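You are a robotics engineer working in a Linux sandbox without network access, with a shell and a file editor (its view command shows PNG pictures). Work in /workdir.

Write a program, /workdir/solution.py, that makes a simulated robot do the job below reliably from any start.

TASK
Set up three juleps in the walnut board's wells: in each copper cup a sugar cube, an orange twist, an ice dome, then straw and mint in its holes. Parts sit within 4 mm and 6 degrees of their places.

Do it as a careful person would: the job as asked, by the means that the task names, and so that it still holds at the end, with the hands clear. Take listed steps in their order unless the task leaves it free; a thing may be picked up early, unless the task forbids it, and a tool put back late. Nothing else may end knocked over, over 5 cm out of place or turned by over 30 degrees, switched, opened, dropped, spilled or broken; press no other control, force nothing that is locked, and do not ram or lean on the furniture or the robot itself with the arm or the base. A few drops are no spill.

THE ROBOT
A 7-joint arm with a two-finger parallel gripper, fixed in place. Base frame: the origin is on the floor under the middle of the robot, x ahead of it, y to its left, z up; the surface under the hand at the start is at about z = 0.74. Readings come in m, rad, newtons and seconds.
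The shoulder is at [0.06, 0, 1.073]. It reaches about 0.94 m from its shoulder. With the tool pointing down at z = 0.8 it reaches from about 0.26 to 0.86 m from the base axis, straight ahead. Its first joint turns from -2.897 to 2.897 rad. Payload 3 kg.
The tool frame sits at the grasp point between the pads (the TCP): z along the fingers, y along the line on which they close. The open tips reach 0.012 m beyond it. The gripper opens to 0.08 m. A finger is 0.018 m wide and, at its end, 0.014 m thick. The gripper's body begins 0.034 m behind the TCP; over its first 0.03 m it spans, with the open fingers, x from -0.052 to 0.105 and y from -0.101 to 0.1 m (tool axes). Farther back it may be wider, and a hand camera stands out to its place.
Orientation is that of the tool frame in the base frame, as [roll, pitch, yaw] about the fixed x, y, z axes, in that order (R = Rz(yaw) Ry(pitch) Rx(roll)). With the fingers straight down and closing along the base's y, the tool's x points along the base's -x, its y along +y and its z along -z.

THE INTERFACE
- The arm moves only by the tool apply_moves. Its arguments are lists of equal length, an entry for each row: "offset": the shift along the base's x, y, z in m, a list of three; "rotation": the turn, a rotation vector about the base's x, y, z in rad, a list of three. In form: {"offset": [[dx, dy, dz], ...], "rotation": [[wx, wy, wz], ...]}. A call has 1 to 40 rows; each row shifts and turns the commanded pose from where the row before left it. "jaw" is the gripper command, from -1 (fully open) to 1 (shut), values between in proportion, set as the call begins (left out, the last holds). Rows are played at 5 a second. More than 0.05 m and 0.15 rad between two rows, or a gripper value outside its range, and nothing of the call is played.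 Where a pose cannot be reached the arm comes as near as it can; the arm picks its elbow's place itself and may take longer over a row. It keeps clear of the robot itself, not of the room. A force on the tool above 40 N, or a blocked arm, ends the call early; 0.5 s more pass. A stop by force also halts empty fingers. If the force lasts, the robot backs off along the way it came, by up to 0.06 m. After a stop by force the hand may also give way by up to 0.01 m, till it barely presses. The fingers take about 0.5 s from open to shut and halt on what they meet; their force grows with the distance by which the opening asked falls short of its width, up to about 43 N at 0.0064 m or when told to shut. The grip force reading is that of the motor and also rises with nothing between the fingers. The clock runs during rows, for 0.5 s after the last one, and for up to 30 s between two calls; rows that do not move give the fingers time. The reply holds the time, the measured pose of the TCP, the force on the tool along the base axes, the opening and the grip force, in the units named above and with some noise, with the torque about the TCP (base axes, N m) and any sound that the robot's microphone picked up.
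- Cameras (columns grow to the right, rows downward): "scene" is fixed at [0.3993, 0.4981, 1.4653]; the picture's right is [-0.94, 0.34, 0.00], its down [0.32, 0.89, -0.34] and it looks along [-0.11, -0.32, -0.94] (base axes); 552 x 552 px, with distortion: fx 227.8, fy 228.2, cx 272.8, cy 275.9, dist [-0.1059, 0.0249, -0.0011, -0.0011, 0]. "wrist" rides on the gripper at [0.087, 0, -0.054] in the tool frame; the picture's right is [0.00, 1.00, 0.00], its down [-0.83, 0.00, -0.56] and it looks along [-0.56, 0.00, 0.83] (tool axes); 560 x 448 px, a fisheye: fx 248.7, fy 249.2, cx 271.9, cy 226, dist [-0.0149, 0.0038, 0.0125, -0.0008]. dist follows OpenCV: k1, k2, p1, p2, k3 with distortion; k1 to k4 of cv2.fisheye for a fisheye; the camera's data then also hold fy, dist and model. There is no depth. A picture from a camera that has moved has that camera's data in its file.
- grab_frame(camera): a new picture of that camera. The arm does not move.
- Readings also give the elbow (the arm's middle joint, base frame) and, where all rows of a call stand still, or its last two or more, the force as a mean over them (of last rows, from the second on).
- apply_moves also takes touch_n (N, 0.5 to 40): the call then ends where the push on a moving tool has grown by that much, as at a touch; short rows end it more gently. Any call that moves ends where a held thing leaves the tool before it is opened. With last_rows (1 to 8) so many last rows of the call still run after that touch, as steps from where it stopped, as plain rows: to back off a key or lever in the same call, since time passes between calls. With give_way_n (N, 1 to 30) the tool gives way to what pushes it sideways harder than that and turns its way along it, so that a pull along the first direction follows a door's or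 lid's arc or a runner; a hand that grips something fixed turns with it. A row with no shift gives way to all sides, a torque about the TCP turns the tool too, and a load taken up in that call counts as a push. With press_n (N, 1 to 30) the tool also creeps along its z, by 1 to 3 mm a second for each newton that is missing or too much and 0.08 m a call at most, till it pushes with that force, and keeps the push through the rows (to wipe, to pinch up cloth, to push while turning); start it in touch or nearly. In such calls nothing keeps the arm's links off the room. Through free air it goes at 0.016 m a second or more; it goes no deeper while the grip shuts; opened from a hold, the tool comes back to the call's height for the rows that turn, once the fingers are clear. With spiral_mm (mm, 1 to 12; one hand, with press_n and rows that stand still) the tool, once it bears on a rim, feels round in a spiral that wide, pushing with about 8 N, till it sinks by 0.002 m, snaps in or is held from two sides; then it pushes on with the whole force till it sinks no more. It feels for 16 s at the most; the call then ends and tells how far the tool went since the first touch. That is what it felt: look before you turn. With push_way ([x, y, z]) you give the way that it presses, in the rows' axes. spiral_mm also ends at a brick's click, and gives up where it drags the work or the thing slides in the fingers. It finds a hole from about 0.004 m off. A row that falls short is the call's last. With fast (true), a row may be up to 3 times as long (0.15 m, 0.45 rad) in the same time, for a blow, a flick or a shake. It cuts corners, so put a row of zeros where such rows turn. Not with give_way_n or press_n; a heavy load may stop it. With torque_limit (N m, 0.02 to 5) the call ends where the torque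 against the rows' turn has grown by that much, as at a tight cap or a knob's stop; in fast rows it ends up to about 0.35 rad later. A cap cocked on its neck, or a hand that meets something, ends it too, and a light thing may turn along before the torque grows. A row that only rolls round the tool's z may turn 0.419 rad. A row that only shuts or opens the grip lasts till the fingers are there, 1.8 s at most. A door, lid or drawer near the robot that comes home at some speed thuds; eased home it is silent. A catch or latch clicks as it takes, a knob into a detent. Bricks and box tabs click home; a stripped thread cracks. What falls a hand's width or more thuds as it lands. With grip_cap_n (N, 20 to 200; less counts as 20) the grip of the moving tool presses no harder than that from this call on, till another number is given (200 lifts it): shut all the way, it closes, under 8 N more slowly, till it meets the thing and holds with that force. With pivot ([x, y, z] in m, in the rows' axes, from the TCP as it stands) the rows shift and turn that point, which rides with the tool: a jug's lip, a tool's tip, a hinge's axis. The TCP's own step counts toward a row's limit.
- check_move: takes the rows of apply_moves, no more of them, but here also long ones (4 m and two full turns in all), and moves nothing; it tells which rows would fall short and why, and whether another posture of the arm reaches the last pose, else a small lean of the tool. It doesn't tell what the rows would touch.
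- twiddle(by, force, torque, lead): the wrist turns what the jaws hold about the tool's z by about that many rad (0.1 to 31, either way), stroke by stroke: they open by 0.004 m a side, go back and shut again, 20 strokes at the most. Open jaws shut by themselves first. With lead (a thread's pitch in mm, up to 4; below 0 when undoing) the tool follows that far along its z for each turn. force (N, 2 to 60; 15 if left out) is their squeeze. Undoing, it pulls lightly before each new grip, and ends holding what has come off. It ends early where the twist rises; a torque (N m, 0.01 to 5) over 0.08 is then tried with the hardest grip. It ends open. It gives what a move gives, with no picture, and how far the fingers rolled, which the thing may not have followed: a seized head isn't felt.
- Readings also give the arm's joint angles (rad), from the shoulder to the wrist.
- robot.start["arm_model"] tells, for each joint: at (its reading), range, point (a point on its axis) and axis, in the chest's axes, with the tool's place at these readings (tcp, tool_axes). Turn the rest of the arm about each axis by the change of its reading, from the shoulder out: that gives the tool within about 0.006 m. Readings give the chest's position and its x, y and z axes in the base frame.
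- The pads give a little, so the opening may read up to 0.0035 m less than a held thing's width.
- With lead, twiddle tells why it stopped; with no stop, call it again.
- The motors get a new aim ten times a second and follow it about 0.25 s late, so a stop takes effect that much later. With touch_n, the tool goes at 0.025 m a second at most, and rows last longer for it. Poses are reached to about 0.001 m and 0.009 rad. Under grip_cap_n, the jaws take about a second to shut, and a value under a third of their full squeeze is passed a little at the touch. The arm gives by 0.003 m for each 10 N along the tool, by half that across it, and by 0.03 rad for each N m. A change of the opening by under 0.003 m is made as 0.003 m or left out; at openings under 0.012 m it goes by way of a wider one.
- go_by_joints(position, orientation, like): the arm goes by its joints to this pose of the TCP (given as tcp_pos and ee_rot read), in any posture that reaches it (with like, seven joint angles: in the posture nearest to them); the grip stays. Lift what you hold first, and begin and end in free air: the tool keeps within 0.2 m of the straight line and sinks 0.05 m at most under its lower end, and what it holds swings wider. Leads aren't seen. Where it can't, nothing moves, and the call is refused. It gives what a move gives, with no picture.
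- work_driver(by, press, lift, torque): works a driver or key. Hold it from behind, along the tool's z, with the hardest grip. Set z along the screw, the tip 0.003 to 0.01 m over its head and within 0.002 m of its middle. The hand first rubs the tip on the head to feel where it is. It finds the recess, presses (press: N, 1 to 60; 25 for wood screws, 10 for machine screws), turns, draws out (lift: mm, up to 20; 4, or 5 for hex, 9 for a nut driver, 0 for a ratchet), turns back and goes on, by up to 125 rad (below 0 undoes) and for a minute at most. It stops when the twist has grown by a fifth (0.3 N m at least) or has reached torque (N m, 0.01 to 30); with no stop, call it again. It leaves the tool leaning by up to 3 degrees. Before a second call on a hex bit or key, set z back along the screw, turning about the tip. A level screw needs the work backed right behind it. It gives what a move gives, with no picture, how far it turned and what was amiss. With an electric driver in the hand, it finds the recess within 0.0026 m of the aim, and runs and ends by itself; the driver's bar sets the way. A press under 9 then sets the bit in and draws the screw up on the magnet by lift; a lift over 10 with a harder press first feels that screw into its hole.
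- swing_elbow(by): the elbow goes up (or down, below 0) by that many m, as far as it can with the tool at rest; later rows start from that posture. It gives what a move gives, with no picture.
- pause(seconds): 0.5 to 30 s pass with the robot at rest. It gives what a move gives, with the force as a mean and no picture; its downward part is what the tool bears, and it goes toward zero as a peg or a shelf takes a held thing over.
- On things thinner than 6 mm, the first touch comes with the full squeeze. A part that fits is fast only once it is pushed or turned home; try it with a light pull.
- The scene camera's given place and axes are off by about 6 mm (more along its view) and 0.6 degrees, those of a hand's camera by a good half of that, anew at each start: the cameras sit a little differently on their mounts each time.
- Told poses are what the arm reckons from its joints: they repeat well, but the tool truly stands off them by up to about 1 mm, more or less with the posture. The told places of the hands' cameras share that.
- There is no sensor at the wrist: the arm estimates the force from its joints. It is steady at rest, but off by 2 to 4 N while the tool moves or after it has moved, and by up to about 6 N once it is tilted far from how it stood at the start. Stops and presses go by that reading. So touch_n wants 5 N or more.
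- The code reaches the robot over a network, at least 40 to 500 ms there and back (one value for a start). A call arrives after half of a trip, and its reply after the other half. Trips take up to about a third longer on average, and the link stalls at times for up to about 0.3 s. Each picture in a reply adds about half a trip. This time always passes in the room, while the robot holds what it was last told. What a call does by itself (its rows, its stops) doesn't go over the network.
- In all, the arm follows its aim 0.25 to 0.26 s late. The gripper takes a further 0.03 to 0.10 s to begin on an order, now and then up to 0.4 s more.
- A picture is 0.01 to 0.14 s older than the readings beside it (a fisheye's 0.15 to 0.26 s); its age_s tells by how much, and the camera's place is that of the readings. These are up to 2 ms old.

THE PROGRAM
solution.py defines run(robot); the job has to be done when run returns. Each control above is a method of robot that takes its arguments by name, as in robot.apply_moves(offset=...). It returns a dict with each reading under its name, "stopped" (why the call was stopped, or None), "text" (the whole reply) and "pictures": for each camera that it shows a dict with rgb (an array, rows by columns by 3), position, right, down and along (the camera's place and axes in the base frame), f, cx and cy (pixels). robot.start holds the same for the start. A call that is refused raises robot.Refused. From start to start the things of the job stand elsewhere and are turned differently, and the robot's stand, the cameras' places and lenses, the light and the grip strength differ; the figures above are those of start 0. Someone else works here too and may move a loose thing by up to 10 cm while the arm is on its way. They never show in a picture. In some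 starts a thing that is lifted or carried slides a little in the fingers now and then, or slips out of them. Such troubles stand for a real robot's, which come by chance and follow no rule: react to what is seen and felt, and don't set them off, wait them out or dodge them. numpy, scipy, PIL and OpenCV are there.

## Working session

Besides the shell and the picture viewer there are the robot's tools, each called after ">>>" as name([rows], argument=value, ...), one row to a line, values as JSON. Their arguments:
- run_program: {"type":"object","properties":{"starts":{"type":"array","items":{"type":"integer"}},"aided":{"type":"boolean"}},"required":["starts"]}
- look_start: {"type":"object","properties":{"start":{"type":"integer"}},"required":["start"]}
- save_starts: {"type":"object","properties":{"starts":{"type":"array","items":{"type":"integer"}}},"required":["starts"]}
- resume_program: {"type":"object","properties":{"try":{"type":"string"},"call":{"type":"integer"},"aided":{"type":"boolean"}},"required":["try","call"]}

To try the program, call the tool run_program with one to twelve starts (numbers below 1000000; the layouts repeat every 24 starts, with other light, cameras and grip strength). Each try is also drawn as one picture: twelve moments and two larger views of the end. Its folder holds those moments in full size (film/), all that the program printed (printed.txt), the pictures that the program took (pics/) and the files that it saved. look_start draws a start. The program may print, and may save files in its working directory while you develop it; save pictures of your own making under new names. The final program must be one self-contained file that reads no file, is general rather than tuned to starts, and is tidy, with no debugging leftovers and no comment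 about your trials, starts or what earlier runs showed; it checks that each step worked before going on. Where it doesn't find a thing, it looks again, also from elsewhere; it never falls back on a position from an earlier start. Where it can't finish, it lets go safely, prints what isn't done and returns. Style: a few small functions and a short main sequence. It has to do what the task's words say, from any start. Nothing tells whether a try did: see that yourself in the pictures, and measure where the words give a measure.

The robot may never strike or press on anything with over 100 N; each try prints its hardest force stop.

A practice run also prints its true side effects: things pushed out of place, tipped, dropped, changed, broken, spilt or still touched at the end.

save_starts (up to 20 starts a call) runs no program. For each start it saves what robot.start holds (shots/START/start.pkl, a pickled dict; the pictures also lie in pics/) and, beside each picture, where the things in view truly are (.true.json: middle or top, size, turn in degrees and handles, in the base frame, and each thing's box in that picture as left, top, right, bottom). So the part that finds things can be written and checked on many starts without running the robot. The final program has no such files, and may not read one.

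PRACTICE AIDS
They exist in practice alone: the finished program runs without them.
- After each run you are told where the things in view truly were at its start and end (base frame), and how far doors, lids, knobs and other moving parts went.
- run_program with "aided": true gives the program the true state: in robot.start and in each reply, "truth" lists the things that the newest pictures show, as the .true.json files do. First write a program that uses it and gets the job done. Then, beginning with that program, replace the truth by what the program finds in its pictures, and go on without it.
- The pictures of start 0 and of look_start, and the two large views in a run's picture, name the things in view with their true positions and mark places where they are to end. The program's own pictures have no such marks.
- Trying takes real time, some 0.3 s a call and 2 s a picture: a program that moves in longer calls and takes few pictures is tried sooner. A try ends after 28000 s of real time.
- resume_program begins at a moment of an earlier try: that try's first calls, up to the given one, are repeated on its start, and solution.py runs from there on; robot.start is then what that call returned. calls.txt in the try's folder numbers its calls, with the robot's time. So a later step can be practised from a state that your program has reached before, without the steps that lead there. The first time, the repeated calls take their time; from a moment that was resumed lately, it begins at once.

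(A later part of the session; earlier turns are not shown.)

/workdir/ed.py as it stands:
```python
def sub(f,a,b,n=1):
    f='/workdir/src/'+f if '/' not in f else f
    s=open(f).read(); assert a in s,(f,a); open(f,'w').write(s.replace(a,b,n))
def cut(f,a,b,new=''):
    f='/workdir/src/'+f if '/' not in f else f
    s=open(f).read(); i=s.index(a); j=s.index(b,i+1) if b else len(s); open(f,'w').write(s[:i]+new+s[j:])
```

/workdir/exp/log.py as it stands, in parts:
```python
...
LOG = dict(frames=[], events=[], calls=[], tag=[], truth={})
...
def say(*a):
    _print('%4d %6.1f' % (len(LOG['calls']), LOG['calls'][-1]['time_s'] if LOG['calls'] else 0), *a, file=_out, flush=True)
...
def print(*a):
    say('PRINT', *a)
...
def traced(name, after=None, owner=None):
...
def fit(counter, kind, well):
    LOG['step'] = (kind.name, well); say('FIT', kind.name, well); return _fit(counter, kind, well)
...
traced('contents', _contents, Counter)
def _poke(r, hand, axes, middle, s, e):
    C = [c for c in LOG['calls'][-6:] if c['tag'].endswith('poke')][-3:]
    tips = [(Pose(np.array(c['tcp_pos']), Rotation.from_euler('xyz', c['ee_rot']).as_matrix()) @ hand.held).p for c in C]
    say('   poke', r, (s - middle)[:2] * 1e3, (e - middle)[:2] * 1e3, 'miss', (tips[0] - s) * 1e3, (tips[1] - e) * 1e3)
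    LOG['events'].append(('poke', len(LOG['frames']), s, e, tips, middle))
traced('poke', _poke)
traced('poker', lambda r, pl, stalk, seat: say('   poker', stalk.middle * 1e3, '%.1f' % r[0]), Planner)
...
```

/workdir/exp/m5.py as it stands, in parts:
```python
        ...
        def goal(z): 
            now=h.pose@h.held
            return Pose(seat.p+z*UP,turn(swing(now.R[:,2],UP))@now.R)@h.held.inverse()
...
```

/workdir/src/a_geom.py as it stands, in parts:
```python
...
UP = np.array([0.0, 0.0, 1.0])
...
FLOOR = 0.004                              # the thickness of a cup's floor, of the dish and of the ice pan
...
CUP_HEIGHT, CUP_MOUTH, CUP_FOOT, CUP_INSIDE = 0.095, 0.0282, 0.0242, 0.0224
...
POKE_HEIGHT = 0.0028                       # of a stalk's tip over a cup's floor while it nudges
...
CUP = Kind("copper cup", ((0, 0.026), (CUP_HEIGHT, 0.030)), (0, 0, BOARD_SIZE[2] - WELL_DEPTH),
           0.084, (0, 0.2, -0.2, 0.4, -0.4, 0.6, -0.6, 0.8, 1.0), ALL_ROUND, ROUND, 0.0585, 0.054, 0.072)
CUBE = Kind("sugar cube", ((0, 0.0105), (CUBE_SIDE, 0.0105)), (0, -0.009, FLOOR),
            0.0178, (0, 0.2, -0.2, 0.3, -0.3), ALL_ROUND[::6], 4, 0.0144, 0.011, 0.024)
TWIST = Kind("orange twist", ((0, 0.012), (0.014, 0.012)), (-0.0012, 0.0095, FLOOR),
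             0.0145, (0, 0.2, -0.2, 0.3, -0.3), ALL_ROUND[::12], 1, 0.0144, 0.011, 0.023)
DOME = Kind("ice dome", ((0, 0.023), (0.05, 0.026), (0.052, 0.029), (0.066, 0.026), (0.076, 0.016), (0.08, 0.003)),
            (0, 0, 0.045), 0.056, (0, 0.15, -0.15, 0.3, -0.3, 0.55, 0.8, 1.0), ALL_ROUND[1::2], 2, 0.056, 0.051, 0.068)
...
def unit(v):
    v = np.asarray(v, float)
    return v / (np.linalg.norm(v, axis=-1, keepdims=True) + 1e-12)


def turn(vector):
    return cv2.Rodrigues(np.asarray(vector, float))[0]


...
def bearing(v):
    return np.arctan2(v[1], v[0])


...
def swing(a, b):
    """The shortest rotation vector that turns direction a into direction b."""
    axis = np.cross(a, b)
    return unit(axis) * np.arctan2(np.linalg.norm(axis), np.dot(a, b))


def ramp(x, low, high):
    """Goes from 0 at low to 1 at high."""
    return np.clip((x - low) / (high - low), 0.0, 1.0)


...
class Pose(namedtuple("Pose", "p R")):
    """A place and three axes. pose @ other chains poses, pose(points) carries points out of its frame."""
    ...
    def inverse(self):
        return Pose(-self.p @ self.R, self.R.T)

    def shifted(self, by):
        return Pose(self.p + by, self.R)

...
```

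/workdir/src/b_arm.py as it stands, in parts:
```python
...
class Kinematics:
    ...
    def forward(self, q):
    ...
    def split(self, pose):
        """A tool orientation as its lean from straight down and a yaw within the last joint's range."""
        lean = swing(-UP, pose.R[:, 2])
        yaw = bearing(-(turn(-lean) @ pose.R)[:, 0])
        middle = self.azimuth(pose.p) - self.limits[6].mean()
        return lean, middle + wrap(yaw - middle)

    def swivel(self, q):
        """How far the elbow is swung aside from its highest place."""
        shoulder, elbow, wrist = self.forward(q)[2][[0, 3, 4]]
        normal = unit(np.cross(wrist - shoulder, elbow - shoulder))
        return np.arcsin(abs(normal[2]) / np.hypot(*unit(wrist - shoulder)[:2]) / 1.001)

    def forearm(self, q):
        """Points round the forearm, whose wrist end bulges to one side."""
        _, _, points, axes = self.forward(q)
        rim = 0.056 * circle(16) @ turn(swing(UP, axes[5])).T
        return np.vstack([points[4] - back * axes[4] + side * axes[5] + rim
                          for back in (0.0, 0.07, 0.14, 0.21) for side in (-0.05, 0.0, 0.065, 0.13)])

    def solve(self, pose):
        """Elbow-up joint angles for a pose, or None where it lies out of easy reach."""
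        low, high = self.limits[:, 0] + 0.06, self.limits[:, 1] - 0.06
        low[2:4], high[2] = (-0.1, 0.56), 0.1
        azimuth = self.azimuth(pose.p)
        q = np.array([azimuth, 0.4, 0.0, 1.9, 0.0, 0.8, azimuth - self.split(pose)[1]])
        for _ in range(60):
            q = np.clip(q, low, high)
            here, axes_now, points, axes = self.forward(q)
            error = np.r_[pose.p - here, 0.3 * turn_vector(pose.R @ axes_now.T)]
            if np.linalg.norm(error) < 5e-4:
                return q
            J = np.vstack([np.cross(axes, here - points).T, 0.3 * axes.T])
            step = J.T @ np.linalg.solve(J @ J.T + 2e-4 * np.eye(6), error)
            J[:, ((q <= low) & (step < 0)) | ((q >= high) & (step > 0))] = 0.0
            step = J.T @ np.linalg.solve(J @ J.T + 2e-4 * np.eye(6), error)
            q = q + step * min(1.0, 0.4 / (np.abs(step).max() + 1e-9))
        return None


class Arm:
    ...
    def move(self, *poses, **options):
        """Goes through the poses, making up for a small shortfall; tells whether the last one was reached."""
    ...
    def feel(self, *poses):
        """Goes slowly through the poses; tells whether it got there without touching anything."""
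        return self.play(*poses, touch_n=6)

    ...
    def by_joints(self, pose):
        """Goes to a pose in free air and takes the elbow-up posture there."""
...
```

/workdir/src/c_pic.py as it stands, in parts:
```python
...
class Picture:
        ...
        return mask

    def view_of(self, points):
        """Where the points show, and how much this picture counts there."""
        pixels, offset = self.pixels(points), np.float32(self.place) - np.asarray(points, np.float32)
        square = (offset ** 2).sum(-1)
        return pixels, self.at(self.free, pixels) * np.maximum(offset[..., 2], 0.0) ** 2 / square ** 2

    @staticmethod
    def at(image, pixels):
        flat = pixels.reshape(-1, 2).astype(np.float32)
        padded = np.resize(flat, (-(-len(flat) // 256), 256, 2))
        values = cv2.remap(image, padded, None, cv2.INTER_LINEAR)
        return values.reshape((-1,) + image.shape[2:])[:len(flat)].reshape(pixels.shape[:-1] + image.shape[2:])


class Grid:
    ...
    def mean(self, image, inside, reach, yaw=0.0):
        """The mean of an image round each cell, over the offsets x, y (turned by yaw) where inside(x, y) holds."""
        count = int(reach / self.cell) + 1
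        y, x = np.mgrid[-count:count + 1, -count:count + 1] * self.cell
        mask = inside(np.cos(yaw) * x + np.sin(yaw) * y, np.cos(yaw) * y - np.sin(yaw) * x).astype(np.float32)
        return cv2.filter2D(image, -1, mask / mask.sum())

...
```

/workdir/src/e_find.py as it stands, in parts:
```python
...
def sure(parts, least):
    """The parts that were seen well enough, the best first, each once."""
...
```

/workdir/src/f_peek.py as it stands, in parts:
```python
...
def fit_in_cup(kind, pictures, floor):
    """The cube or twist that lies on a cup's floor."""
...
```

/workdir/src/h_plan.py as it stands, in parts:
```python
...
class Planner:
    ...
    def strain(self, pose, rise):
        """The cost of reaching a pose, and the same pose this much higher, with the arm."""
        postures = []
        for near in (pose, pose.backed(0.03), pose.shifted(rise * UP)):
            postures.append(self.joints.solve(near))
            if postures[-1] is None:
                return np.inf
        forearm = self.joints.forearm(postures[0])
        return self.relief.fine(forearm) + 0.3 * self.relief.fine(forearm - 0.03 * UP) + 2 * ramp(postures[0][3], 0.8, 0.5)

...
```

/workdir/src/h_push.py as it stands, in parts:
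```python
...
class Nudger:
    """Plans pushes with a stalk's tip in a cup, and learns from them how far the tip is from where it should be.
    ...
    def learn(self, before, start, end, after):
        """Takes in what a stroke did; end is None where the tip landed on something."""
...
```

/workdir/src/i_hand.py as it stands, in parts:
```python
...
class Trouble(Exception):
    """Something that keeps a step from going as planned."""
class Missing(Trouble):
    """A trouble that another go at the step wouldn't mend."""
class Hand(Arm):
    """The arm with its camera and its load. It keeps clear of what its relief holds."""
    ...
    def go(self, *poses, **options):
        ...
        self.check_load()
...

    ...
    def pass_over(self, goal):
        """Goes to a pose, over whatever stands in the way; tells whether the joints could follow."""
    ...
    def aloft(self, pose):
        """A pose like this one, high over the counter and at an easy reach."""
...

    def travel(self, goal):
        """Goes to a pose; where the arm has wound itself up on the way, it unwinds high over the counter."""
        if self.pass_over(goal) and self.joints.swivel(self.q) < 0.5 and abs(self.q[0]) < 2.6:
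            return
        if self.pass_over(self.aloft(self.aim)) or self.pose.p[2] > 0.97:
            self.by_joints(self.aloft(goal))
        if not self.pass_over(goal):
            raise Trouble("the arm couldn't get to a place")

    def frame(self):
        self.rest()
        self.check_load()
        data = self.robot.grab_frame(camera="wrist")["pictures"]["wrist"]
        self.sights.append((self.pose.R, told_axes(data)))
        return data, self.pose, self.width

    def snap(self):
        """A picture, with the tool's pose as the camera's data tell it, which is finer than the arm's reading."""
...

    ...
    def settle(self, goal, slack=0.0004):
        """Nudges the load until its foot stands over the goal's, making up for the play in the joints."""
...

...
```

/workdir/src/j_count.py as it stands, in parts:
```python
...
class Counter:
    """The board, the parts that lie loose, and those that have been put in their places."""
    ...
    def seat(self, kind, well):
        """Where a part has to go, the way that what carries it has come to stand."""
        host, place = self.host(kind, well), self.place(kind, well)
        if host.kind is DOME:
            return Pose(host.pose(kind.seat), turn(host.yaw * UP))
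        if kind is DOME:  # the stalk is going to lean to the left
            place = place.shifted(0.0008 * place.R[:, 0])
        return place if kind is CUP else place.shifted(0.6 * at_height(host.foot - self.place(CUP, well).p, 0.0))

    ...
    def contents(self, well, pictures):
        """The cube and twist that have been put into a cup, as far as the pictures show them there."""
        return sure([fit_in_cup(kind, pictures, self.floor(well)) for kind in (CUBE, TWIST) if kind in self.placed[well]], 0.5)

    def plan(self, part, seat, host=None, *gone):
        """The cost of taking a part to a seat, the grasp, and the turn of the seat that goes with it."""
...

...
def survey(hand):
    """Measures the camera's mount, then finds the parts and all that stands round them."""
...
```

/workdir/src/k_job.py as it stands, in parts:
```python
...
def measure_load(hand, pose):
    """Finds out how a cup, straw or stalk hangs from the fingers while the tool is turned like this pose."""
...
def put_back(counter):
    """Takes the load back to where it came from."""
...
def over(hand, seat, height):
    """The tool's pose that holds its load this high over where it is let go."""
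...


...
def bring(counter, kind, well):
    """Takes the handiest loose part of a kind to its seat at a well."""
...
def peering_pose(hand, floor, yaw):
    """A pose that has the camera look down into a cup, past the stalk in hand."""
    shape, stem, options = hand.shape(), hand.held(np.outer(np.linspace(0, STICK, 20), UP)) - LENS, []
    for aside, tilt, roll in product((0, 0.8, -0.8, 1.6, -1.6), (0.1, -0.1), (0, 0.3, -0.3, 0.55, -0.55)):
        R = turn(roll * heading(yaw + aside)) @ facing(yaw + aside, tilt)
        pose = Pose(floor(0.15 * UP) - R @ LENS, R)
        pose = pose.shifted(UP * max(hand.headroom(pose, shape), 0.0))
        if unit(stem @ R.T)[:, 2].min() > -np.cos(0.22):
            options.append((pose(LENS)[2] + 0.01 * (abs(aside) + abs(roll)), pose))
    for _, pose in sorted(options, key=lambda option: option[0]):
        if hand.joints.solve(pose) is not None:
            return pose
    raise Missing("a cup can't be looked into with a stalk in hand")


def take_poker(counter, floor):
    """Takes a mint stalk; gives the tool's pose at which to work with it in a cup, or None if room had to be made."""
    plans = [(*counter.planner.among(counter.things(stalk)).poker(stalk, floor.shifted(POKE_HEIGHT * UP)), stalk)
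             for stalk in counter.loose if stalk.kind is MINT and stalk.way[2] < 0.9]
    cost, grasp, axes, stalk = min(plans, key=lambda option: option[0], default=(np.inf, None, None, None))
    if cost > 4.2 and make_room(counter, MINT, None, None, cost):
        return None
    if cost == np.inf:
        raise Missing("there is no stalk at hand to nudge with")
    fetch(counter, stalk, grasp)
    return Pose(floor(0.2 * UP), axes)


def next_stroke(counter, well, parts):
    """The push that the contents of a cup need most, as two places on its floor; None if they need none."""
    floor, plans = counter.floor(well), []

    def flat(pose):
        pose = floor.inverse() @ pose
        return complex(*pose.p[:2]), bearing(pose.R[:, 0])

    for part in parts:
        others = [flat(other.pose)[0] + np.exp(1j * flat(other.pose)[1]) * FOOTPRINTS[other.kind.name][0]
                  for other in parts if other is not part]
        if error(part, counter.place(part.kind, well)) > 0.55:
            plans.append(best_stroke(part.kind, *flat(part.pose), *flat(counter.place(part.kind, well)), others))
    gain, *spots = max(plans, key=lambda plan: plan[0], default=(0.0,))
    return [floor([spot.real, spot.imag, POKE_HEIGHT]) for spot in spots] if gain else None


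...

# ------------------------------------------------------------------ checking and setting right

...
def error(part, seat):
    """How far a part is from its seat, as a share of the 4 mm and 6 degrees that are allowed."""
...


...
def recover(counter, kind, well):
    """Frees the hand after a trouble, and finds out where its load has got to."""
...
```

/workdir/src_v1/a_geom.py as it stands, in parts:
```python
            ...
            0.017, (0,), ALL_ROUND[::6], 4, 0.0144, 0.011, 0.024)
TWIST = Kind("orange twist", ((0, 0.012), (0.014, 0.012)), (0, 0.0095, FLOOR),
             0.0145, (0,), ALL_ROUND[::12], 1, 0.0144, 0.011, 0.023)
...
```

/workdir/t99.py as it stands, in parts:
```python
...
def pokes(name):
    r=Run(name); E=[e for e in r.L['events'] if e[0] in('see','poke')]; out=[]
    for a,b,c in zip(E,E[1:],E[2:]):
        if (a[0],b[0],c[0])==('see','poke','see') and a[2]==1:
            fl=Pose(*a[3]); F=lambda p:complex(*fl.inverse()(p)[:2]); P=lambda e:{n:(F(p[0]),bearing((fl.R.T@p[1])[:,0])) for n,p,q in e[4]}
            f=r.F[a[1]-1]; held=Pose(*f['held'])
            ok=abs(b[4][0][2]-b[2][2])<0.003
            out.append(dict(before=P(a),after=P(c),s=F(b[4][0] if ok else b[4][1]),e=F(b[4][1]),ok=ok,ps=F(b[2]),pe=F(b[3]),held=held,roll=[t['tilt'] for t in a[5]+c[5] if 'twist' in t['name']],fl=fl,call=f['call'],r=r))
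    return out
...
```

```bash
cd /workdir && cat src/e_find.py src/f_stick.py
```

```text
# ------------------------------------------------------------------ finding things by their edges

def steepest(profiles, span):
    """Where each profile rises most steeply, and by how much per metre."""
    slope = ndimage.gaussian_filter1d(profiles, 1.5, order=1, mode="nearest") / (span[1] - span[0])
    rows, best = np.arange(len(slope)), np.clip(slope.argmax(1), 1, len(span) - 2)
    before, top, after = slope[rows, best - 1], slope[rows, best], slope[rows, best + 1]
    shift = np.clip(0.5 * (before - after) / np.minimum(before - 2 * top + after, -1e-9), -1, 1)
    return span[best] + shift * (span[1] - span[0]), top


def fit_outline(pictures, outline, guess, slack, reaches=(0.005, 0.0025), shows=None, shade=lambda p: p.gray):
    """Fits an outline's figures to dark-to-bright edges; tells the share of the outline that was met.

    outline(figures) gives level edges as points, each with the direction to its brighter side.
    """
    figures = guess = np.array(guess, float)
    slack = np.array(slack)
    for reach in reaches:
        points, normals = outline(figures)
        span, marks = np.linspace(-reach, reach, 21), []
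        for picture in pictures:
            pixels, weight = picture.view_of(points[:, None] + span[:, None] * normals[:, None])
            offset, rise = steepest(picture.at(shade(picture), pixels), span)
            weight = weight.min(1) * (shows(picture, points, normals) if shows else 1.0)
            marks += [np.c_[np.arange(len(points)), np.tile(picture.place, (len(points), 1)),
                            points + offset[:, None] * normals, weight, rise][weight > 0]]
        marks = np.vstack(marks)
        if len(marks) < 12:
            return guess, 0.0
        index, lens, spot, clear = marks[:, 0].astype(int), marks[:, 1:4], marks[:, 4:7], ramp(marks[:, 8], 4, 20)
        weight = marks[:, 7] / marks[:, 7].max()

        def gaps(figures):
            points, normals = (part[index] for part in outline(figures))
            met = lens + (spot - lens) * ((points[:, 2] - lens[:, 2]) / (spot[:, 2] - lens[:, 2]))[:, None]
            return ((met - points) * normals).sum(1) / 0.0005

        def misfit(figures):
            gap = gaps(figures)
            return np.r_[np.sqrt(weight * clear) * gap / (1 + gap ** 2) ** 0.35, (figures - guess) / slack]

        figures = least_squares(misfit, figures, x_scale=slack, max_nfev=30).x
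    return figures, np.average(clear * (np.abs(gaps(figures)) < 2), weights=weight)


def rectangle(half_length, half_width, step):
    """Points round a rectangle, short of its corners, with their outward directions."""
    points, normals = [], []
    for side in (-1, 1):
        for t in np.linspace(-0.75, 0.75, max(int(1.5 * half_length / step), 5)):
            points.append([t * half_length, side * half_width, 0.0])
            normals.append([0.0, side, 0.0])
        for t in np.linspace(-0.75, 0.75, max(int(1.5 * half_width / step), 5)):
            points.append([side * half_length, t * half_width, 0.0])
            normals.append([side, 0.0, 0.0])
    return np.array(points), np.array(normals)


def far_side(picture, points, normals):
    """Tells which edges of a top face stand free against what lies behind them."""
    return ((points - picture.place) * normals).sum(1) > 0.0


def fit_board(pictures, middle, yaw):
    points, normals = rectangle(*BOARD_SIZE[:2], 0.004)
    sides, ways = len(points), circle(36)
    points = np.vstack([points] + [ways * WELL_RADIUS + [k * WELL_PITCH, 0, 0] for k in (-1, 0, 1)])
    normals = np.vstack([normals, ways, ways, ways])
    well = np.arange(len(points)) >= sides

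    def outline(f):
        grown = points + normals * np.where(well, f[4], f[3])[:, None]
        return grown @ turn(f[2] * UP).T + [f[0], f[1], COUNTER + BOARD_SIZE[2]], normals @ turn(f[2] * UP).T

    f, share = fit_outline(pictures, outline, [*middle[:2], yaw, 0, 0], [0.01, 0.01, 0.1, 1e-4, 1e-4],
                           (0.008, 0.004, 0.0025), lambda *edge: far_side(*edge) | well)
    return Part(BOARD, at_height(f, COUNTER), f[2], quality=share)


def find_boards(pictures, middle, reach):
    grid, (length, width, height) = Grid(middle, reach + BOARD_SIZE[0], 0.003), BOARD_SIZE
    walnut = blend(pictures, (ramp(p.red, 0.07, 0.15) * ramp(p.light, -0.15, -0.35) * ramp(p.blue, -0.42, -0.28)
                              for p in pictures), grid.points(COUNTER + height))
    score, middle, yaw = grid.best(
        lambda yaw: 3 * grid.box(walnut, yaw, length, width) - 2 * grid.box(walnut, yaw, length + 0.01, width + 0.01),
        np.radians(np.arange(0, 180, 2)), COUNTER)
    return sure([fit_board(pictures, middle, yaw)] if score > 0.6 else [], 0.35)


def sure(parts, least):
    """The parts that were seen well enough, the best first, each once."""
    kept = []
    for part in sorted(parts, key=lambda part: -part.quality):
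        if part.quality >= least and all(np.linalg.norm(part.middle - other.middle) > 0.008 for other in kept):
            kept.append(part)
    return kept


def fit_cup(pictures, rim):
    ways = circle(48)
    f, share = fit_outline(pictures, lambda f: (f[:3] + ways * f[3], ways), [*rim, CUP_MOUTH],
                           [0.01, 0.01, 0.002, 0.0003])
    return Part(CUP, f[:3] - CUP_HEIGHT * UP, quality=share)


def find_cups(pictures, middle, reach, floor=COUNTER):
    grid = Grid(middle, reach + 0.035, 0.002)
    inside = blend(pictures, (ramp(p.light, -0.7, -1.4) * ramp(p.red - p.blue, 0.0, 0.2) for p in pictures),
                   grid.points(floor + CUP_HEIGHT))
    score = grid.ring(inside, 0.019, 0.026) - grid.ring(inside, 0.030, 0.035)
    return sure([fit_cup(pictures, rim) for rim in grid.peaks(score, 0.3, 0.03, floor + CUP_HEIGHT)], 0.5)


def fit_near_arc(picture, middle, radius, reach, shade):
    """The middle of a level circle whose side towards the camera shows, and the share of that side that was met."""
    ways = circle(72)
    ways = ways[ways @ unit(at_height(picture.place - middle, 0.0)) > 0.35]
    f, share = fit_outline([picture], lambda f: (at_height(f, middle[2]) + ways * f[2], ways), [*middle[:2], radius],
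                           [0.01, 0.01, 0.0001], (reach, 0.004, 0.0025), shade=shade)
    return at_height(f, middle[2]), share


def fit_held_cup(picture, pose):
    """The cup that hangs from the fingers about at this pose, measured by the edge of its foot against marble."""
    foot, share = fit_near_arc(picture, pose.p, CUP_FOOT, 0.014, lambda p: 0.5 * ramp(p.red - p.blue, 0.45, 0.05))
    return hung(CUP, pose, foot, pose(CUP.grip * UP), share)


def fit_cup_and_well(picture, pose, seat):
    """The cup that hangs just over a well, and the seat in that well, by the dark gap that shows between them."""
    foot, share = fit_near_arc(picture, pose.p, CUP_FOOT, 0.005, lambda p: np.float32(p.rgb @ [-2, 0, 1]) / 250)
    mouth, clear = fit_near_arc(picture, seat(WELL_DEPTH * UP), WELL_RADIUS, 0.005, lambda p: 0.5 * p.light)
    return hung(CUP, pose, foot, pose(CUP.grip * UP), min(share, clear)), Pose(mouth - WELL_DEPTH * UP, seat.R)


def hung(kind, pose, foot, upper, quality):
    """A part turned from a pose, no more than it takes to have its axis run from foot through upper."""
    part = Part(kind, foot, quality=quality)
    part.pose = Pose(foot, turn(swing(pose.R[:, 2], upper - foot)) @ pose.R)
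    return part


def fit_dome(pictures, middle, yaw):
    ways, side = np.tile(circle(20), (2, 1)), np.repeat([-1.0, 1.0], 20)
    slope = np.outer(0.45 * side * ways[:, 0], UP)

    def outline(f):
        points = np.outer(side * HOLE_OFFSET, [1, 0, 0]) + (ways - slope) * f[4]
        return points @ turn(f[3] * UP).T + f[:3], ways @ turn(f[3] * UP).T

    f, share = fit_outline(pictures, outline, [*middle, yaw, HOLE_RADIUS], [0.005, 0.005, 0.002, 0.3, 0.0003],
                           (0.003, 0.002))
    return Part(DOME, f[:3] - HOLE_HEIGHT * UP, f[3], quality=share)


def find_domes(pictures, middle, reach, floor=COUNTER + FLOOR):
    grid, z = Grid(middle, reach + 0.022, 0.0012), floor + HOLE_HEIGHT
    gray, cool = cv2.split(blend(pictures, (np.dstack([p.gray, p.blue - p.red]) for p in pictures), grid.points(z)))
    around = grid.ring(gray, 0.006, 0.009)
    score = (1 - grid.ring(gray, 0.0, 0.0035) / (around + 0.05)) * ramp(around, 0.35, 0.6)
    holes = grid.peaks(score * ramp(grid.ring(cool, 0.006, 0.009), 0.02, 0.1), 0.15, 0.006, z)
    return sure([fit_dome(pictures, (a + b) / 2, bearing(b - a)) for i, a in enumerate(holes) for b in holes[:i]
                 if abs(apart(a, b) - 2 * HOLE_OFFSET) < 0.004], 0.7)


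def fit_cube(pictures, top):
    grid, half = Grid(top, 0.02, 0.0005), CUBE_SIDE / 2
    gray, near = blend(pictures, (p.gray for p in pictures), grid.points(top[2])), grid.round(top, 0.005)
    _, top, yaw = grid.best(lambda yaw: grid.box(gray, yaw, half, half) - grid.box(gray, yaw, 0.01, 0.01) + near,
                            np.radians(np.arange(0, 90, 5)), top[2])
    points, normals = rectangle(half, half, 0.001)

    def outline(f):
        return (points + normals * f[4]) @ turn(f[3] * UP).T + f[:3], -normals @ turn(f[3] * UP).T

    f, share = fit_outline(pictures, outline, [*top, yaw, 0.0], [0.003, 0.003, 0.0005, 0.2, 0.0003], (0.002, 0.0015),
                           lambda picture, points, normals: np.where(far_side(picture, points, -normals), 1.0, 0.3))
    return Part(CUBE, f[:3] - CUBE_SIDE * UP, f[3], quality=share)


def find_cubes(pictures, middle, reach, floor=COUNTER + FLOOR):
    grid = Grid(middle, reach + 0.017, 0.0012)
    white = blend(pictures, (np.minimum(p.gray, 1.1) * ramp(p.red - p.blue, 0.3, 0.15) for p in pictures),
                  grid.points(floor + CUBE_SIDE))
    score = grid.ring(white, 0.0, 0.006) - grid.ring(white, 0.012, 0.017)
    return sure([fit_cube(pictures, top) for top in grid.peaks(score, 0.25, 0.008, floor + CUBE_SIDE)], 0.72)


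def peel(picture):
    return ramp(picture.red, 0.15, 0.4) * ramp(picture.blue, -0.15, -0.5)


def fit_twist(pictures, top):
    """A twist by the two turns of its peel. They look the same from either end."""
    grid = Grid(top, 0.022, 0.0005)
    orange = blend(pictures, (peel(p) * np.minimum(p.gray / 0.5, 1.2) for p in pictures), grid.points(top[2]))
    near = grid.round(top, 0.006)

    def bands(x, y):
        return (abs(y) < 0.0075) & (abs(abs(x + 0.21 * y) - 0.005) < 0.0042)

    def beside(x, y):
        return (abs(y) < 0.011) & (abs(x + 0.21 * y) < 0.013) & ~bands(x, y)

    score, top, yaw = grid.best(
        lambda yaw: grid.mean(orange, bands, 0.015, yaw) - grid.mean(orange, beside, 0.019, yaw) + near,
        np.radians(np.arange(0, 180, 2)), top[2])
    return Part(TWIST, top - TWIST_TOP * UP, yaw, quality=score - 1)


def find_twists(pictures, middle, reach, floor=COUNTER + FLOOR):
    grid = Grid(middle, reach + 0.018, 0.0012)
    orange = blend(pictures, map(peel, pictures), grid.points(floor + TWIST_TOP))
    score = grid.ring(orange, 0.0, 0.007) - 1.5 * grid.ring(orange, 0.014, 0.018)
    return sure([fit_twist(pictures, top) for top in grid.peaks(score, 0.5, 0.008, floor + TWIST_TOP)], 0.45)


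# ------------------------------------------------------------------ finding straws and stalks

def leaf(picture):
    return ramp(np.minimum(-1.5 * picture.red - 0.6 * picture.blue, -0.9 * picture.blue + 0.05), 0.08, 0.32)


def soot(picture):
    return ramp(picture.light, -0.5, -1.15) * ramp(picture.red, 0.3, 0.15)


def thin(layer):
    """What is left of a layer without its broad patches."""
    return cv2.morphologyEx(layer, cv2.MORPH_TOPHAT, cv2.getStructuringElement(cv2.MORPH_ELLIPSE, (19, 19)))


def agreed_points(pictures, layers, middle, reach):
    """Points in the room on which the marked pixels of several pictures agree."""
    rng, cloud, levels = np.random.default_rng(0), [], COUNTER + np.arange(0.001, 0.14, 0.002)
    wide = [cv2.dilate(layer, np.ones((2, 2))) for layer in layers]
    for picture, layer in zip(pictures, layers):
        smooth = cv2.GaussianBlur(layer, (0, 0), 1.5)
        crest = (smooth >= cv2.dilate(smooth, np.ones((1, 3)))) | (smooth >= cv2.dilate(smooth, np.ones((3, 1))))
        pixels = np.argwhere(crest & (layer > 0.5) & (picture.free > 0))[:, ::-1]
        if len(pixels):
            ground = picture.on_level(pixels, COUNTER + 0.03)
            pixels = pixels[np.maximum(np.abs(ground - middle)[:, :2].max(1) - reach,
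                                       np.linalg.norm(ground - picture.place, axis=1) - 0.5) < 0.03]
        if len(pixels):
            pixels = rng.permutation(pixels)[:700]
            rays = picture.rays(pixels)[:, None]
            points = picture.place + rays * (levels[:, None] - picture.place[2]) / rays[..., 2:]
            others = [k for k, other in enumerate(pictures) if other is not picture]
            support = blend([pictures[k] for k in others], [wide[k] for k in others], points)
            cloud.append(points[np.arange(len(points)), support.argmax(1)][support.max(1) > 0.45])
    return np.vstack(cloud + [np.zeros((0, 3))])


def straight_runs(cloud, most=8):
    """Stretches of a stick's length that a cloud covers well, as their middle and direction."""
    rng, runs, cloud = np.random.default_rng(0), [], thinned(cloud, 0.002)
    while len(cloud) > 10 and len(runs) < most:
        best = (0, None)
        for a in cloud[rng.integers(len(cloud), size=150)]:
            near = cloud[np.linalg.norm(cloud - a, axis=1) < 0.1] - a
            ways = unit(rng.permutation(near[np.linalg.norm(near, axis=1) > 0.03])[:30])
            along = ways @ near.T
            close = (near ** 2).sum(1) - along ** 2 < 0.0025 ** 2
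            for k in np.argsort(-close.sum(1))[:6]:
                covered = len(np.unique(np.round(along[k, close[k]] / 0.004)))
                if covered > best[0]:
                    best = (covered, near[close[k]] + a)
        if best[0] < 9:
            break
        middle = best[1].mean(0)
        way = np.linalg.svd(best[1] - middle, full_matrices=False)[2][0]
        runs.append((middle, way))
        along = (cloud - middle) @ way
        cloud = cloud[(np.linalg.norm(cloud - middle - np.outer(along, way), axis=1) > 0.007) | (abs(along) > 0.1)]
    return runs


def fit_line(pictures, layers, start, end, radius):
    """Fits a stretch of a stick to the stripes that it makes in the pictures; tells the share that was met."""
    share = 0.0
    for reach in (0.005, 0.003):
        way, steps = unit(end - start), np.linspace(0, 1, 24)[:, None]
        points, span, marks = start + steps * (end - start), np.arange(-40, 41) * (reach + 2 * radius) / 40, []
        stripe = np.where(np.abs(span) < radius, 1.0, -1.0)[np.abs(span) < 2 * radius]
        for picture, layer in zip(pictures, layers):
            across = unit(np.cross(way, points - picture.place))
            pixels, weight = picture.view_of(points[:, None] + span[:, None] * across[:, None])
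            slant = np.linalg.norm(np.cross(way, unit(points - picture.place)), axis=1)
            match = ndimage.correlate1d(picture.at(layer, pixels), 2 * stripe / len(stripe), mode="nearest")
            match[:, np.abs(span) > reach] = -1.0
            crest = np.maximum(match - 0.7 * match.max(1, keepdims=True), 0.0) + 1e-9
            spot = points + across * (crest @ span / crest.sum(1))[:, None]
            normal = unit(np.cross(way, spot - picture.place))
            marks.append(np.c_[steps, normal, (normal * spot).sum(1), weight.min(1) * slant ** 2, match.max(1)])
        marks = np.vstack(marks)
        step, normal, level = marks[:, :1], marks[:, 1:4], marks[:, 4]
        weight, clear = marks[:, 5] / (marks[:, 5].max() + 1e-9), ramp(marks[:, 6], 0.15, 0.45)
        rows = np.c_[(1 - step) * normal, step * normal]
        ends = prior = np.r_[start, end]
        for _ in range(8):
            gap = (rows @ ends - level) / 0.0006
            trust = weight * clear / (1 + gap ** 2)
            ends = prior + np.linalg.solve((rows.T * trust) @ rows + 0.01 * np.eye(6), (rows.T * trust) @ (level - rows @ prior))
        start, end = ends[:3], ends[3:]
        share = (weight * clear * (np.abs(gap) < 2)).sum() / (weight.sum() + 1e-9)
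    return start, end, share


def line_end(pictures, layers, guess, way, reach):
    """Where a stripe that runs along way stops, near the guess, and how sharply."""
    span = np.arange(-reach, reach, 0.0004)
    profile = blend(pictures, layers, guess + np.outer(span, way))
    drop = -ndimage.gaussian_filter1d(profile, 5.0, order=1, mode="nearest")
    return guess + span[drop.argmax()] * way, drop.max() * 12.5


def fit_mint(pictures, middle, way):
    """The stalk whose stem runs through middle."""
    layers, span = [leaf(p) for p in pictures], np.arange(-0.11, 0.11, 0.002)
    line = middle + np.outer(span, way)
    green = [ramp(-1.5 * p.red - 0.6 * p.blue, 0.12, 0.3) for p in pictures]
    bulk = ndimage.gaussian_filter1d(blend(pictures, green, line[:, None] + ring_round(way, 0.007)).mean(1), 2.5)
    core, options = blend(pictures, layers, line), []
    for side in (1, -1):
        behind = side * (span[:, None] - span)
        stem = (behind > 0.015) & (behind < CROWN)
        score = np.minimum(bulk, 0.6) + 0.2 * bulk + (stem * (core - bulk)).sum(1) / 47
        options.append((score.max(), side, score.argmax()))
    _, side, at = max(options)
    low, high, share = fit_line(pictures, layers, line[at] - 0.1 * side * way, line[at] - 0.022 * side * way, STEM_RADIUS)
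    way = unit(high - low)
    foot, sharp = line_end(pictures, layers, low - 0.011 * way, -way, 0.008)
    if sharp < 0.3:
        foot = low + (0.1 - CROWN) * way
    grounded = min(foot[2], (foot + CROWN * way)[2] - 0.012) < COUNTER + 0.03
    return Part(MINT, foot, bearing(way), way, quality=share * (bulk[at] > 0.3) * grounded)


def find_mint(pictures, middle, reach):
    cloud = agreed_points(pictures, [thin(leaf(p)) for p in pictures], middle, reach + 0.06)
    return sure([fit_mint(pictures, *run) for run in straight_runs(cloud)], 0.42)


def fit_straw(pictures, middle, way):
    """The straw that runs through middle, measured from its upper end."""
    layers, way = [soot(p) for p in pictures], way * np.sign(way[2] + 1e-9)
    low, high, _ = fit_line(pictures, layers, middle - 0.025 * way, middle + 0.025 * way, STRAW_RADIUS)
    way = unit(high - low)
    line = (low + high) / 2 + np.outer(np.arange(-0.02, 0.11, 0.002), way)
    stripe = blend(pictures, layers, line) - blend(pictures, layers, line[:, None] + ring_round(way, 0.009)).mean(1)
    top = line[np.argmax(np.cumsum(stripe - 0.25))]
    low, high, share = fit_line(pictures, layers, top - 0.08 * way, top - 0.008 * way, STRAW_RADIUS)
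    way = unit(high - low)
    top, _ = line_end(pictures, layers, high + 0.008 * way, way, 0.012)
    foot = top - STICK * way
    if way[2] > 0.95 and abs(foot[2] - COUNTER - 0.012) < 0.014:
        return Part(STRAW, foot + (COUNTER + 0.006 - foot[2]) * way, way=way, quality=share)
    return Part(STRAW, foot, way=way, quality=0.0)


def find_straws(pictures, middle, reach):
    cloud = agreed_points(pictures, [thin(soot(p)) for p in pictures], middle, reach)
    return sure([fit_straw(pictures, *run) for run in straight_runs(cloud[cloud[:, 2] > COUNTER + 0.04], 12)], 0.6)


def stain(kind, picture):
    return leaf(picture) if kind is MINT else soot(picture)


def fit_planted(kind, pictures, seat):
    """The straw or stalk that stands in a dome's hole."""
    layers = [stain(kind, picture) for picture in pictures]
    rises = np.linspace(0.006, 0.034 if kind is MINT else 0.062, 8)[:, None]
    trials = np.stack(np.meshgrid(*[np.linspace(-1, 1, count) for count in (7, 7, 1, 13, 13, 1)]), -1).reshape(-1, 1, 6)
    lines = seat + HOLE_DEPTH * UP + trials[..., :3] * [0.0045, 0.0045, 0] + rises * (UP + trials[..., 3:] * [0.16, 0.16, 0])
    line = lines[blend(pictures, [cv2.GaussianBlur(layer, (0, 0), 2) for layer in layers], lines).mean(1).argmax()]
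    low, high, share = fit_line(pictures, layers, line[0], line[-1], kind.outline[0][1])
    way = unit(high - low)
    return Part(kind, low + way * (seat[2] - low[2]) / way[2], way=way, quality=share)


def fit_held(picture, kind, pose):
    """The straw or stalk that hangs from the fingers about at this pose, measured by its free end."""
    layers, radius = [stain(kind, picture)], kind.outline[0][1]
    length = pose.inverse()(picture.tool.p)[2]
    low, high, share = fit_line([picture], layers, pose(0.008 * UP), pose((length - 0.03) * UP), radius)
    way = unit(high - low)
    end, sharp = line_end([picture], layers, low - 0.008 * way, -way, 0.025)
    lens = picture.place + radius * unit(np.cross(way, np.cross(end - picture.place, way)))
    top, ray = high + 0.03 * way - lens, unit(end - picture.place)
    foot = lens + ray * (ray @ top + np.sqrt(max((ray @ top) ** 2 - top @ top + length ** 2, 0.0)))
    return hung(kind, pose, foot, lens + top, share * (sharp > 0.3))


def still_shows(picture, part):
    """Tells whether a picture from just over a part shows it where it is thought to be."""
    kind = part.kind
    if kind in (STRAW, MINT):
        line = part.pose(np.outer(np.linspace(0.06, 0.115, 12), UP))
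        return blend([picture], [cv2.dilate(stain(kind, picture), np.ones((7, 7)))], line).mean() > 0.5
    if part.way[2] < 0.9:
        return True
    seen, least = {CUP: lambda: (fit_cup([picture], part.pose(CUP_HEIGHT * UP)), 0.55),
                   DOME: lambda: (fit_dome([picture], part.pose(HOLE_HEIGHT * UP), part.yaw), 0.6),
                   CUBE: lambda: (fit_cube([picture], part.pose(CUBE_SIDE * UP)), 0.6),
                   TWIST: lambda: (fit_twist([picture], part.pose(TWIST_TOP * UP)), 0.35)}[kind]()
    return seen.quality > least and apart(seen.foot, part.foot) < 0.004


FINDERS = {BOARD.name: find_boards, CUP.name: find_cups, CUBE.name: find_cubes, TWIST.name: find_twists,
           DOME.name: find_domes, STRAW.name: find_straws, MINT.name: find_mint}


def find(kind, pictures, middle, reach, **where):
    """The things of a kind that the pictures show within reach of a place, the best seen first."""
    return [part for part in FINDERS[kind.name](pictures, middle, reach, **where) if apart(part.middle, middle) < reach]
```

```bash
cd /workdir && cat > e1.py <<'P'
from ed import *
sub('a_geom.py','(-0.0012, 0.0095, FLOOR)','(0, 0.0095, FLOOR)')
sub('j_count.py','''        if kind is DOME:  # the stalk is going to lean to the left
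            place = place.shifted(0.0008 * place.R[:, 0])
''','''        # The stalk is going to lean to the left; a twist's tail puts its middle to the right of its coil's.
        place = place.shifted({DOME: 0.0008, TWIST: -0.0012}.get(kind, 0.0) * place.R[:, 0])
''')
sub('b_arm.py','''        low[2:4], high[2] = (-0.1, 0.56), 0.1
''','''        low[[2, 3, 5]], high[2] = (-0.1, 0.56, 0.15), 0.1
''')
sub('b_arm.py','''    def forearm(self, q):''','''    @staticmethod
    def unease(q):
        """A cost for an elbow that is stretched or folded, and for a wrist so straight that it may flip over."""
        return 2 * ramp(q[3], 0.8, 0.5) + 2 * ramp(q[3], 2.7, 3.0) + 2 * ramp(q[5], 0.55, 0.1)

    def forearm(self, q):''')
sub('h_plan.py','2 * ramp(postures[0][3], 0.8, 0.5)','self.joints.unease(postures[0])')
cut('i_hand.py','    def travel(self, goal):','    def frame(self):','''    def unwind(self, goal):
        """Rises, straightening a wrist that has flipped over, and takes a fresh posture high over the goal."""
        self.pass_over(self.aloft(self.aim))
        for _ in range(8):
            if self.pose.p[2] > 0.99:
                return self.by_joints(self.aloft(goal))
            self.move(Pose(self.pose.p + 0.05 * UP, self.joints.forward(np.r_[self.q[:5], max(self.q[5], -0.2), self.q[6]])[1]))

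    def travel(self, goal):
        """Goes to a pose, and unwinds the arm where it has wound itself up on the way."""
        if not (self.pass_over(goal) and self.joints.swivel(self.q) < 0.5 and abs(self.q[0]) < 2.6 and self.q[5] > 0):
            self.unwind(goal)
            if not self.pass_over(goal):
                raise Trouble("the arm couldn't get to a place")

''')
sub('k_job.py','''    for _, pose in sorted(options, key=lambda option: option[0]):
        if hand.joints.solve(pose) is not None:
            return pose
    raise Missing("a cup can't be looked into with a stalk in hand")
''','''    postures = ((hand.joints.solve(pose), cost, pose) for cost, pose in options)
    options = [(cost + 0.03 * hand.joints.unease(q), pose) for q, cost, pose in postures if q is not None]
    if not options:
        raise Missing("a cup can't be looked into with a stalk in hand")
    return min(options, key=lambda option: option[0])[1]
''')
sub('k_job.py','return Pose(floor(0.2 * UP), axes)','return Pose(floor(0.225 * UP), axes)')
cut('k_job.py','def next_stroke(','# ------------------------------------------------------------------ checking and','''def flat(floor, poses):
    """The places and yaws of poses on a cup's floor."""
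    poses = [floor.inverse() @ pose for pose in poses]
    return np.array([complex(*pose.p[:2]) for pose in poses]), np.array([bearing(pose.R[:, 0]) for pose in poses])


def poke(hand, axes, floor, start, end):
    """Lowers the stalk's tip to a cup's floor, pushes from start to end and takes it out again.
    Tells where the push began and ended; it has no end if the tip landed on something."""
    def tip_at(spot, height):
        return Pose(floor([spot.real, spot.imag, POKE_HEIGHT + height]) - axes @ hand.held.p, axes)

    def tip():
        return flat(floor, [hand.pose @ hand.held])[0][0]

    hand.travel(tip_at(start / 2, CUP_HEIGHT + 0.012))
    hand.go(tip_at(start, 0.04), tip_at(start, 0.018))
    hand.settle(tip_at(start, 0.0) @ hand.held)
    began, ended = tip(), None
    if hand.feel(hand.aim.shifted(UP * (tip_at(start, 0.0).p - hand.pose.p)[2])):
        began = tip()
        hand.go(hand.aim.shifted(tip_at(end, 0.0).p - tip_at(began, 0.0).p), stride=0.0015)
        ended = tip()
    back = hand.aim.shifted(0.002 * unit(tip_at(start, 0.0).p - tip_at(end, 0.0).p))
    hand.go(back, back.shifted(0.02 * UP), tip_at(end / 2, CUP_HEIGHT + 0.012))
    return began, ended


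def nudge(counter, well):
    """Pushes the cube and twist in a cup to their places with the tip of a mint stalk."""
    hand, floor = counter.hand, counter.floor(well)
    kinds = [kind for kind in (CUBE, TWIST) if kind in counter.placed[well]]
    nudger = Nudger(kinds, flat(floor, [counter.place(kind, well) for kind in kinds]), hand.dice)
    pose, last = take_poker(counter, floor), None
    if not pose:
        return
    peering = peering_pose(hand, floor, hand.joints.split(pose)[1])
    for _ in range(24):
        hand.travel(peering)
        parts = counter.contents(well, [hand.snap()])
        if len(parts) < len(kinds) or max(error(part, counter.place(part.kind, well)) for part in parts) < 0.55:
            break
        state = flat(floor, [part.pose for part in parts])
        if last:
            nudger.learn(*last, state)
        stroke = nudger.plan(state)
        measure_load(hand, pose)
        last = state, *poke(hand, turn(swing(pose.R @ hand.held.R[:, 2], UP)) @ pose.R, floor, *stroke)
    put_back(counter)


''')
sub('j_count.py','''        return sure([fit_in_cup(kind, pictures, self.floor(well)) for kind in (CUBE, TWIST) if kind in self.placed[well]], 0.5)''',
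'''        parts = [fit_in_cup(kind, pictures, self.floor(well)) for kind in (CUBE, TWIST) if kind in self.placed[well]]
        return [part for part in parts if part.quality > 0.5]''')
cut('/workdir/exp/log.py','def _poke(','traced(\'poke\'','''def _poke(r, hand, axes, floor, s, e):
    X = lambda z: '-' if z is None else '%.1f,%.1f' % (z.real * 1e3, z.imag * 1e3)
    say('   poke', X(s), X(e), 'did', X(r[0]), X(r[1]))
    LOG['events'].append(('poke', len(LOG['frames']), s, e, r, tuple(floor)))
traced('learn', lambda r, n, *a: say('   learn %.1f,%.1f +-%.1f' % (n.offsets.mean().real * 1e3, n.offsets.mean().imag * 1e3, n.offsets.std() * 1e3)), Nudger)
traced('unwind', lambda r, h, *a: say('   UNWIND'), Hand)
''')
P
python3 e1.py && cat > exp/p1.py <<'P'

rng = np.random.default_rng(5)
GOAL = {}
_place = Counter.place
def place(self, kind, well):
    p = _place(self, kind, well)
    if kind.name in GOAL: d, a = GOAL[kind.name]; p = Pose(p(d), p.R @ turn(a * UP))
    return p
Counter.place = place
Hand.level = lambda *a: None
def _run(robot):
    hand = Hand(robot); counter = survey(hand); rng = np.random.default_rng(int(counter.far * 1e5) % 1000); w = int(rng.integers(3))
    fit(counter, CUP, w)
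    for kind in (CUBE, TWIST):
        GOAL[kind.name] = (rng.uniform([-0.007, 0, 0], [0.007, 0.012, 0]), rng.uniform(-0.5, 0.5)) if kind is CUBE else (rng.uniform([-0.003, -0.001, 0], [0.003, 0.002, 0]), rng.choice([-1, 1]) * rng.uniform(0.12, 0.25))
        LOG['step'] = (kind.name, w)
        try: bring(counter, kind, w)
        except Trouble as t: print(t); recover(counter, kind, w)
        GOAL.clear()
        say('RESULT', fit(counter, kind, w))
P
(python3 t60.py 0 > /tmp/a0 & python3 t60.py 1 > /tmp/a1; wait; cat /tmp/a0 /tmp/a1 | sort -n); sed -i "s/ok=abs(b\[4\]\[0\]\[2\]-b\[2\]\[2\])<0.003/ok=b[4][1] is not None/; s/s=F(b\[4\]\[0\] if ok else b\[4\]\[1\]),e=F(b\[4\]\[1\]),ok=ok,ps=F(b\[2\]),pe=F(b\[3\])/s=b[4][0],e=b[4][1],ok=ok,ps=b[2],pe=b[3]/" t99.py
```

```text
 0  CU 0.0 0.2 0.2 CU 2.9 0.7 4.5 TW 3.2 0.9 2.6 DO 0.2 0.7 0.8 ST 0.0 0.0 0.0 ST 0.8 [inf/0.8] [inf/2.8]
 1  CU 0.0 0.2 1.0 CU 2.5 2.9 0.7 TW 3.3 0.9 2.2 DO 0.2 2.7 1.2 ST 0.0 0.0 0.0 ST 1.1 [inf/1.1] [inf/2.0]
 2  CU 0.2 0.2 1.8 CU 2.8 0.5 0.9 TW 3.1 0.7 2.5 DO 0.2 0.0 0.0 ST 0.2 0.2 0.2 ST [10.6/0.9] [inf/1.2] [inf/7.0]
 3  CU 0.0 0.2 0.2 CU 2.5 2.5 0.4 TW 3.0 0.3 1.1 DO 0.2 0.2 0.4 ST 0.7 1.1 0.8 ST 0.8 0.8 [inf/3.1]
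 4  CU 0.2 0.0 0.5 CU 2.7 3.0 0.9 TW 4.0 3.9 1.6 DO 0.2 0.0 0.3 ST 0.0 0.0 0.0 ST [4.9/0.1] [10.3/1.5] [inf/1.3]
 5  CU 0.2 0.2 0.1 CU 3.1 3.5 1.2 TW 3.7 3.7 1.3 DO 0.2 0.2 0.2 ST 0.0 0.0 0.0 ST 1.1 [inf/2.1] [inf/2.5]
 6  CU 0.5 0.2 0.2 CU 5.3 3.9 1.5 TW 6.1 2.4 3.9 DO 0.6 0.3 0.2 ST 0.5 0.0 0.0 ST 0.7 [4.4/1.8] [4.4/2.2]
 7  CU 0.5 0.2 0.2 CU 5.0 3.6 1.8 TW 6.3 4.5 1.7 DO 0.9 0.2 0.2 ST 0.5 0.1 0.0 ST [4.2/0.3] 3.4 [7.9/1.2]
 8  CU 0.2 0.3 1.6 CU 2.7 4.5 9.7 TW 3.8 4.8 4.4 DO 0.2 0.4 1.9 ST 0.0 0.2 0.8 ST [4.4/0.2] [4.6/0.8] [inf/1.1]
 9  CU 0.2 0.3 0.3 CU 2.8 3.3 1.3 TW 3.3 3.6 1.4 DO 0.1 0.2 0.3 ST 0.0 0.0 0.0 ST [5.7/0.8] [inf/2.0] [inf/1.5]
10  CU 0.6 0.2 0.2 CU 5.1 3.6 1.4 TW 6.3 4.4 1.6 DO 0.9 0.2 0.2 ST 0.6 0.2 0.0 ST [5.5/0.1] [inf/0.2] [inf/1.2]
11  CU 0.0 0.1 0.2 CU 2.5 0.4 0.4 TW 3.0 0.6 3.1 DO 0.2 0.4 0.9 ST 0.4 0.4 0.2 ST 0.7 [inf/2.2] [inf/inf]
12  CU 0.2 0.1 0.4 CU 2.5 2.8 0.8 TW 3.2 0.8 7.8 DO 0.0 0.0 0.2 ST 0.0 0.0 0.0 ST 3.0 [inf/1.2] [inf/1.9]
13  CU 0.2 0.3 0.2 CU 3.5 3.5 1.1 TW 4.2 3.9 1.3 DO 0.2 0.2 0.0 ST 0.1 0.0 0.0 ST 0.1 [inf/0.7] [inf/0.8]
14  CU 0.1 0.0 1.6 CU 2.6 0.3 1.1 TW 3.0 0.5 2.7 DO 0.0 0.0 0.0 ST 0.2 0.2 0.2 ST 1.3 [5.1/0.1] [5.1/1.0]
15  CU 0.2 0.2 0.0 CU 3.1 3.4 1.9 TW 3.7 3.8 1.4 DO 0.2 0.2 0.7 ST 0.0 0.0 0.0 ST 2.9 [3.8/0.4] [inf/1.5]
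16  CU 0.2 0.2 0.0 CU 4.8 1.7 4.1 TW 5.2 2.2 3.4 DO 0.2 0.2 0.0 ST 0.0 0.0 0.0 ST 2.4 [inf/2.2] [inf/2.2]
17  CU 0.2 0.2 0.2 CU 3.2 4.1 1.7 TW 4.3 4.8 1.9 DO 0.2 0.2 0.2 ST 0.0 0.0 0.0 ST 1.1 [inf/2.1] [inf/6.3]
18  CU 0.2 0.2 0.2 CU 3.2 3.5 1.2 TW 3.8 3.8 1.3 DO 0.2 0.1 0.0 ST 0.0 0.0 0.0 ST 1.2 [9.2/0.8] [inf/3.6]
19  CU 0.2 0.2 2.3 CU 4.0 4.5 2.9 TW 6.0 4.0 inf DO 0.2 0.2 0.0 ST 0.1 0.0 0.0 ST 1.6 [inf/0.8] [inf/1.5]
20  CU 0.0 0.0 0.2 CU 2.6 2.6 0.2 TW 3.0 0.3 0.4 DO 0.0 0.0 0.0 ST 0.5 0.8 1.5 ST 0.8 [inf/0.9] [inf/2.6]
21  CU 0.2 0.2 0.5 CU 3.0 3.0 0.7 TW 3.8 3.4 1.0 DO 0.2 0.1 0.2 ST 0.0 0.0 0.0 ST 1.6 [inf/0.6] [inf/2.1]
22  CU 0.2 0.3 0.9 CU 3.7 4.3 6.7 TW 4.3 6.9 inf DO 0.2 0.2 0.9 ST 0.0 0.0 0.6 ST 0.1 1.1 [inf/1.3]
23  CU 1.0 0.2 0.2 CU 6.1 3.0 - TW 6.9 2.8 3.4 DO 1.4 0.3 0.2 ST 0.8 0.2 0.0 ST [inf/0.1] [inf/0.3] [inf/1.3]
```

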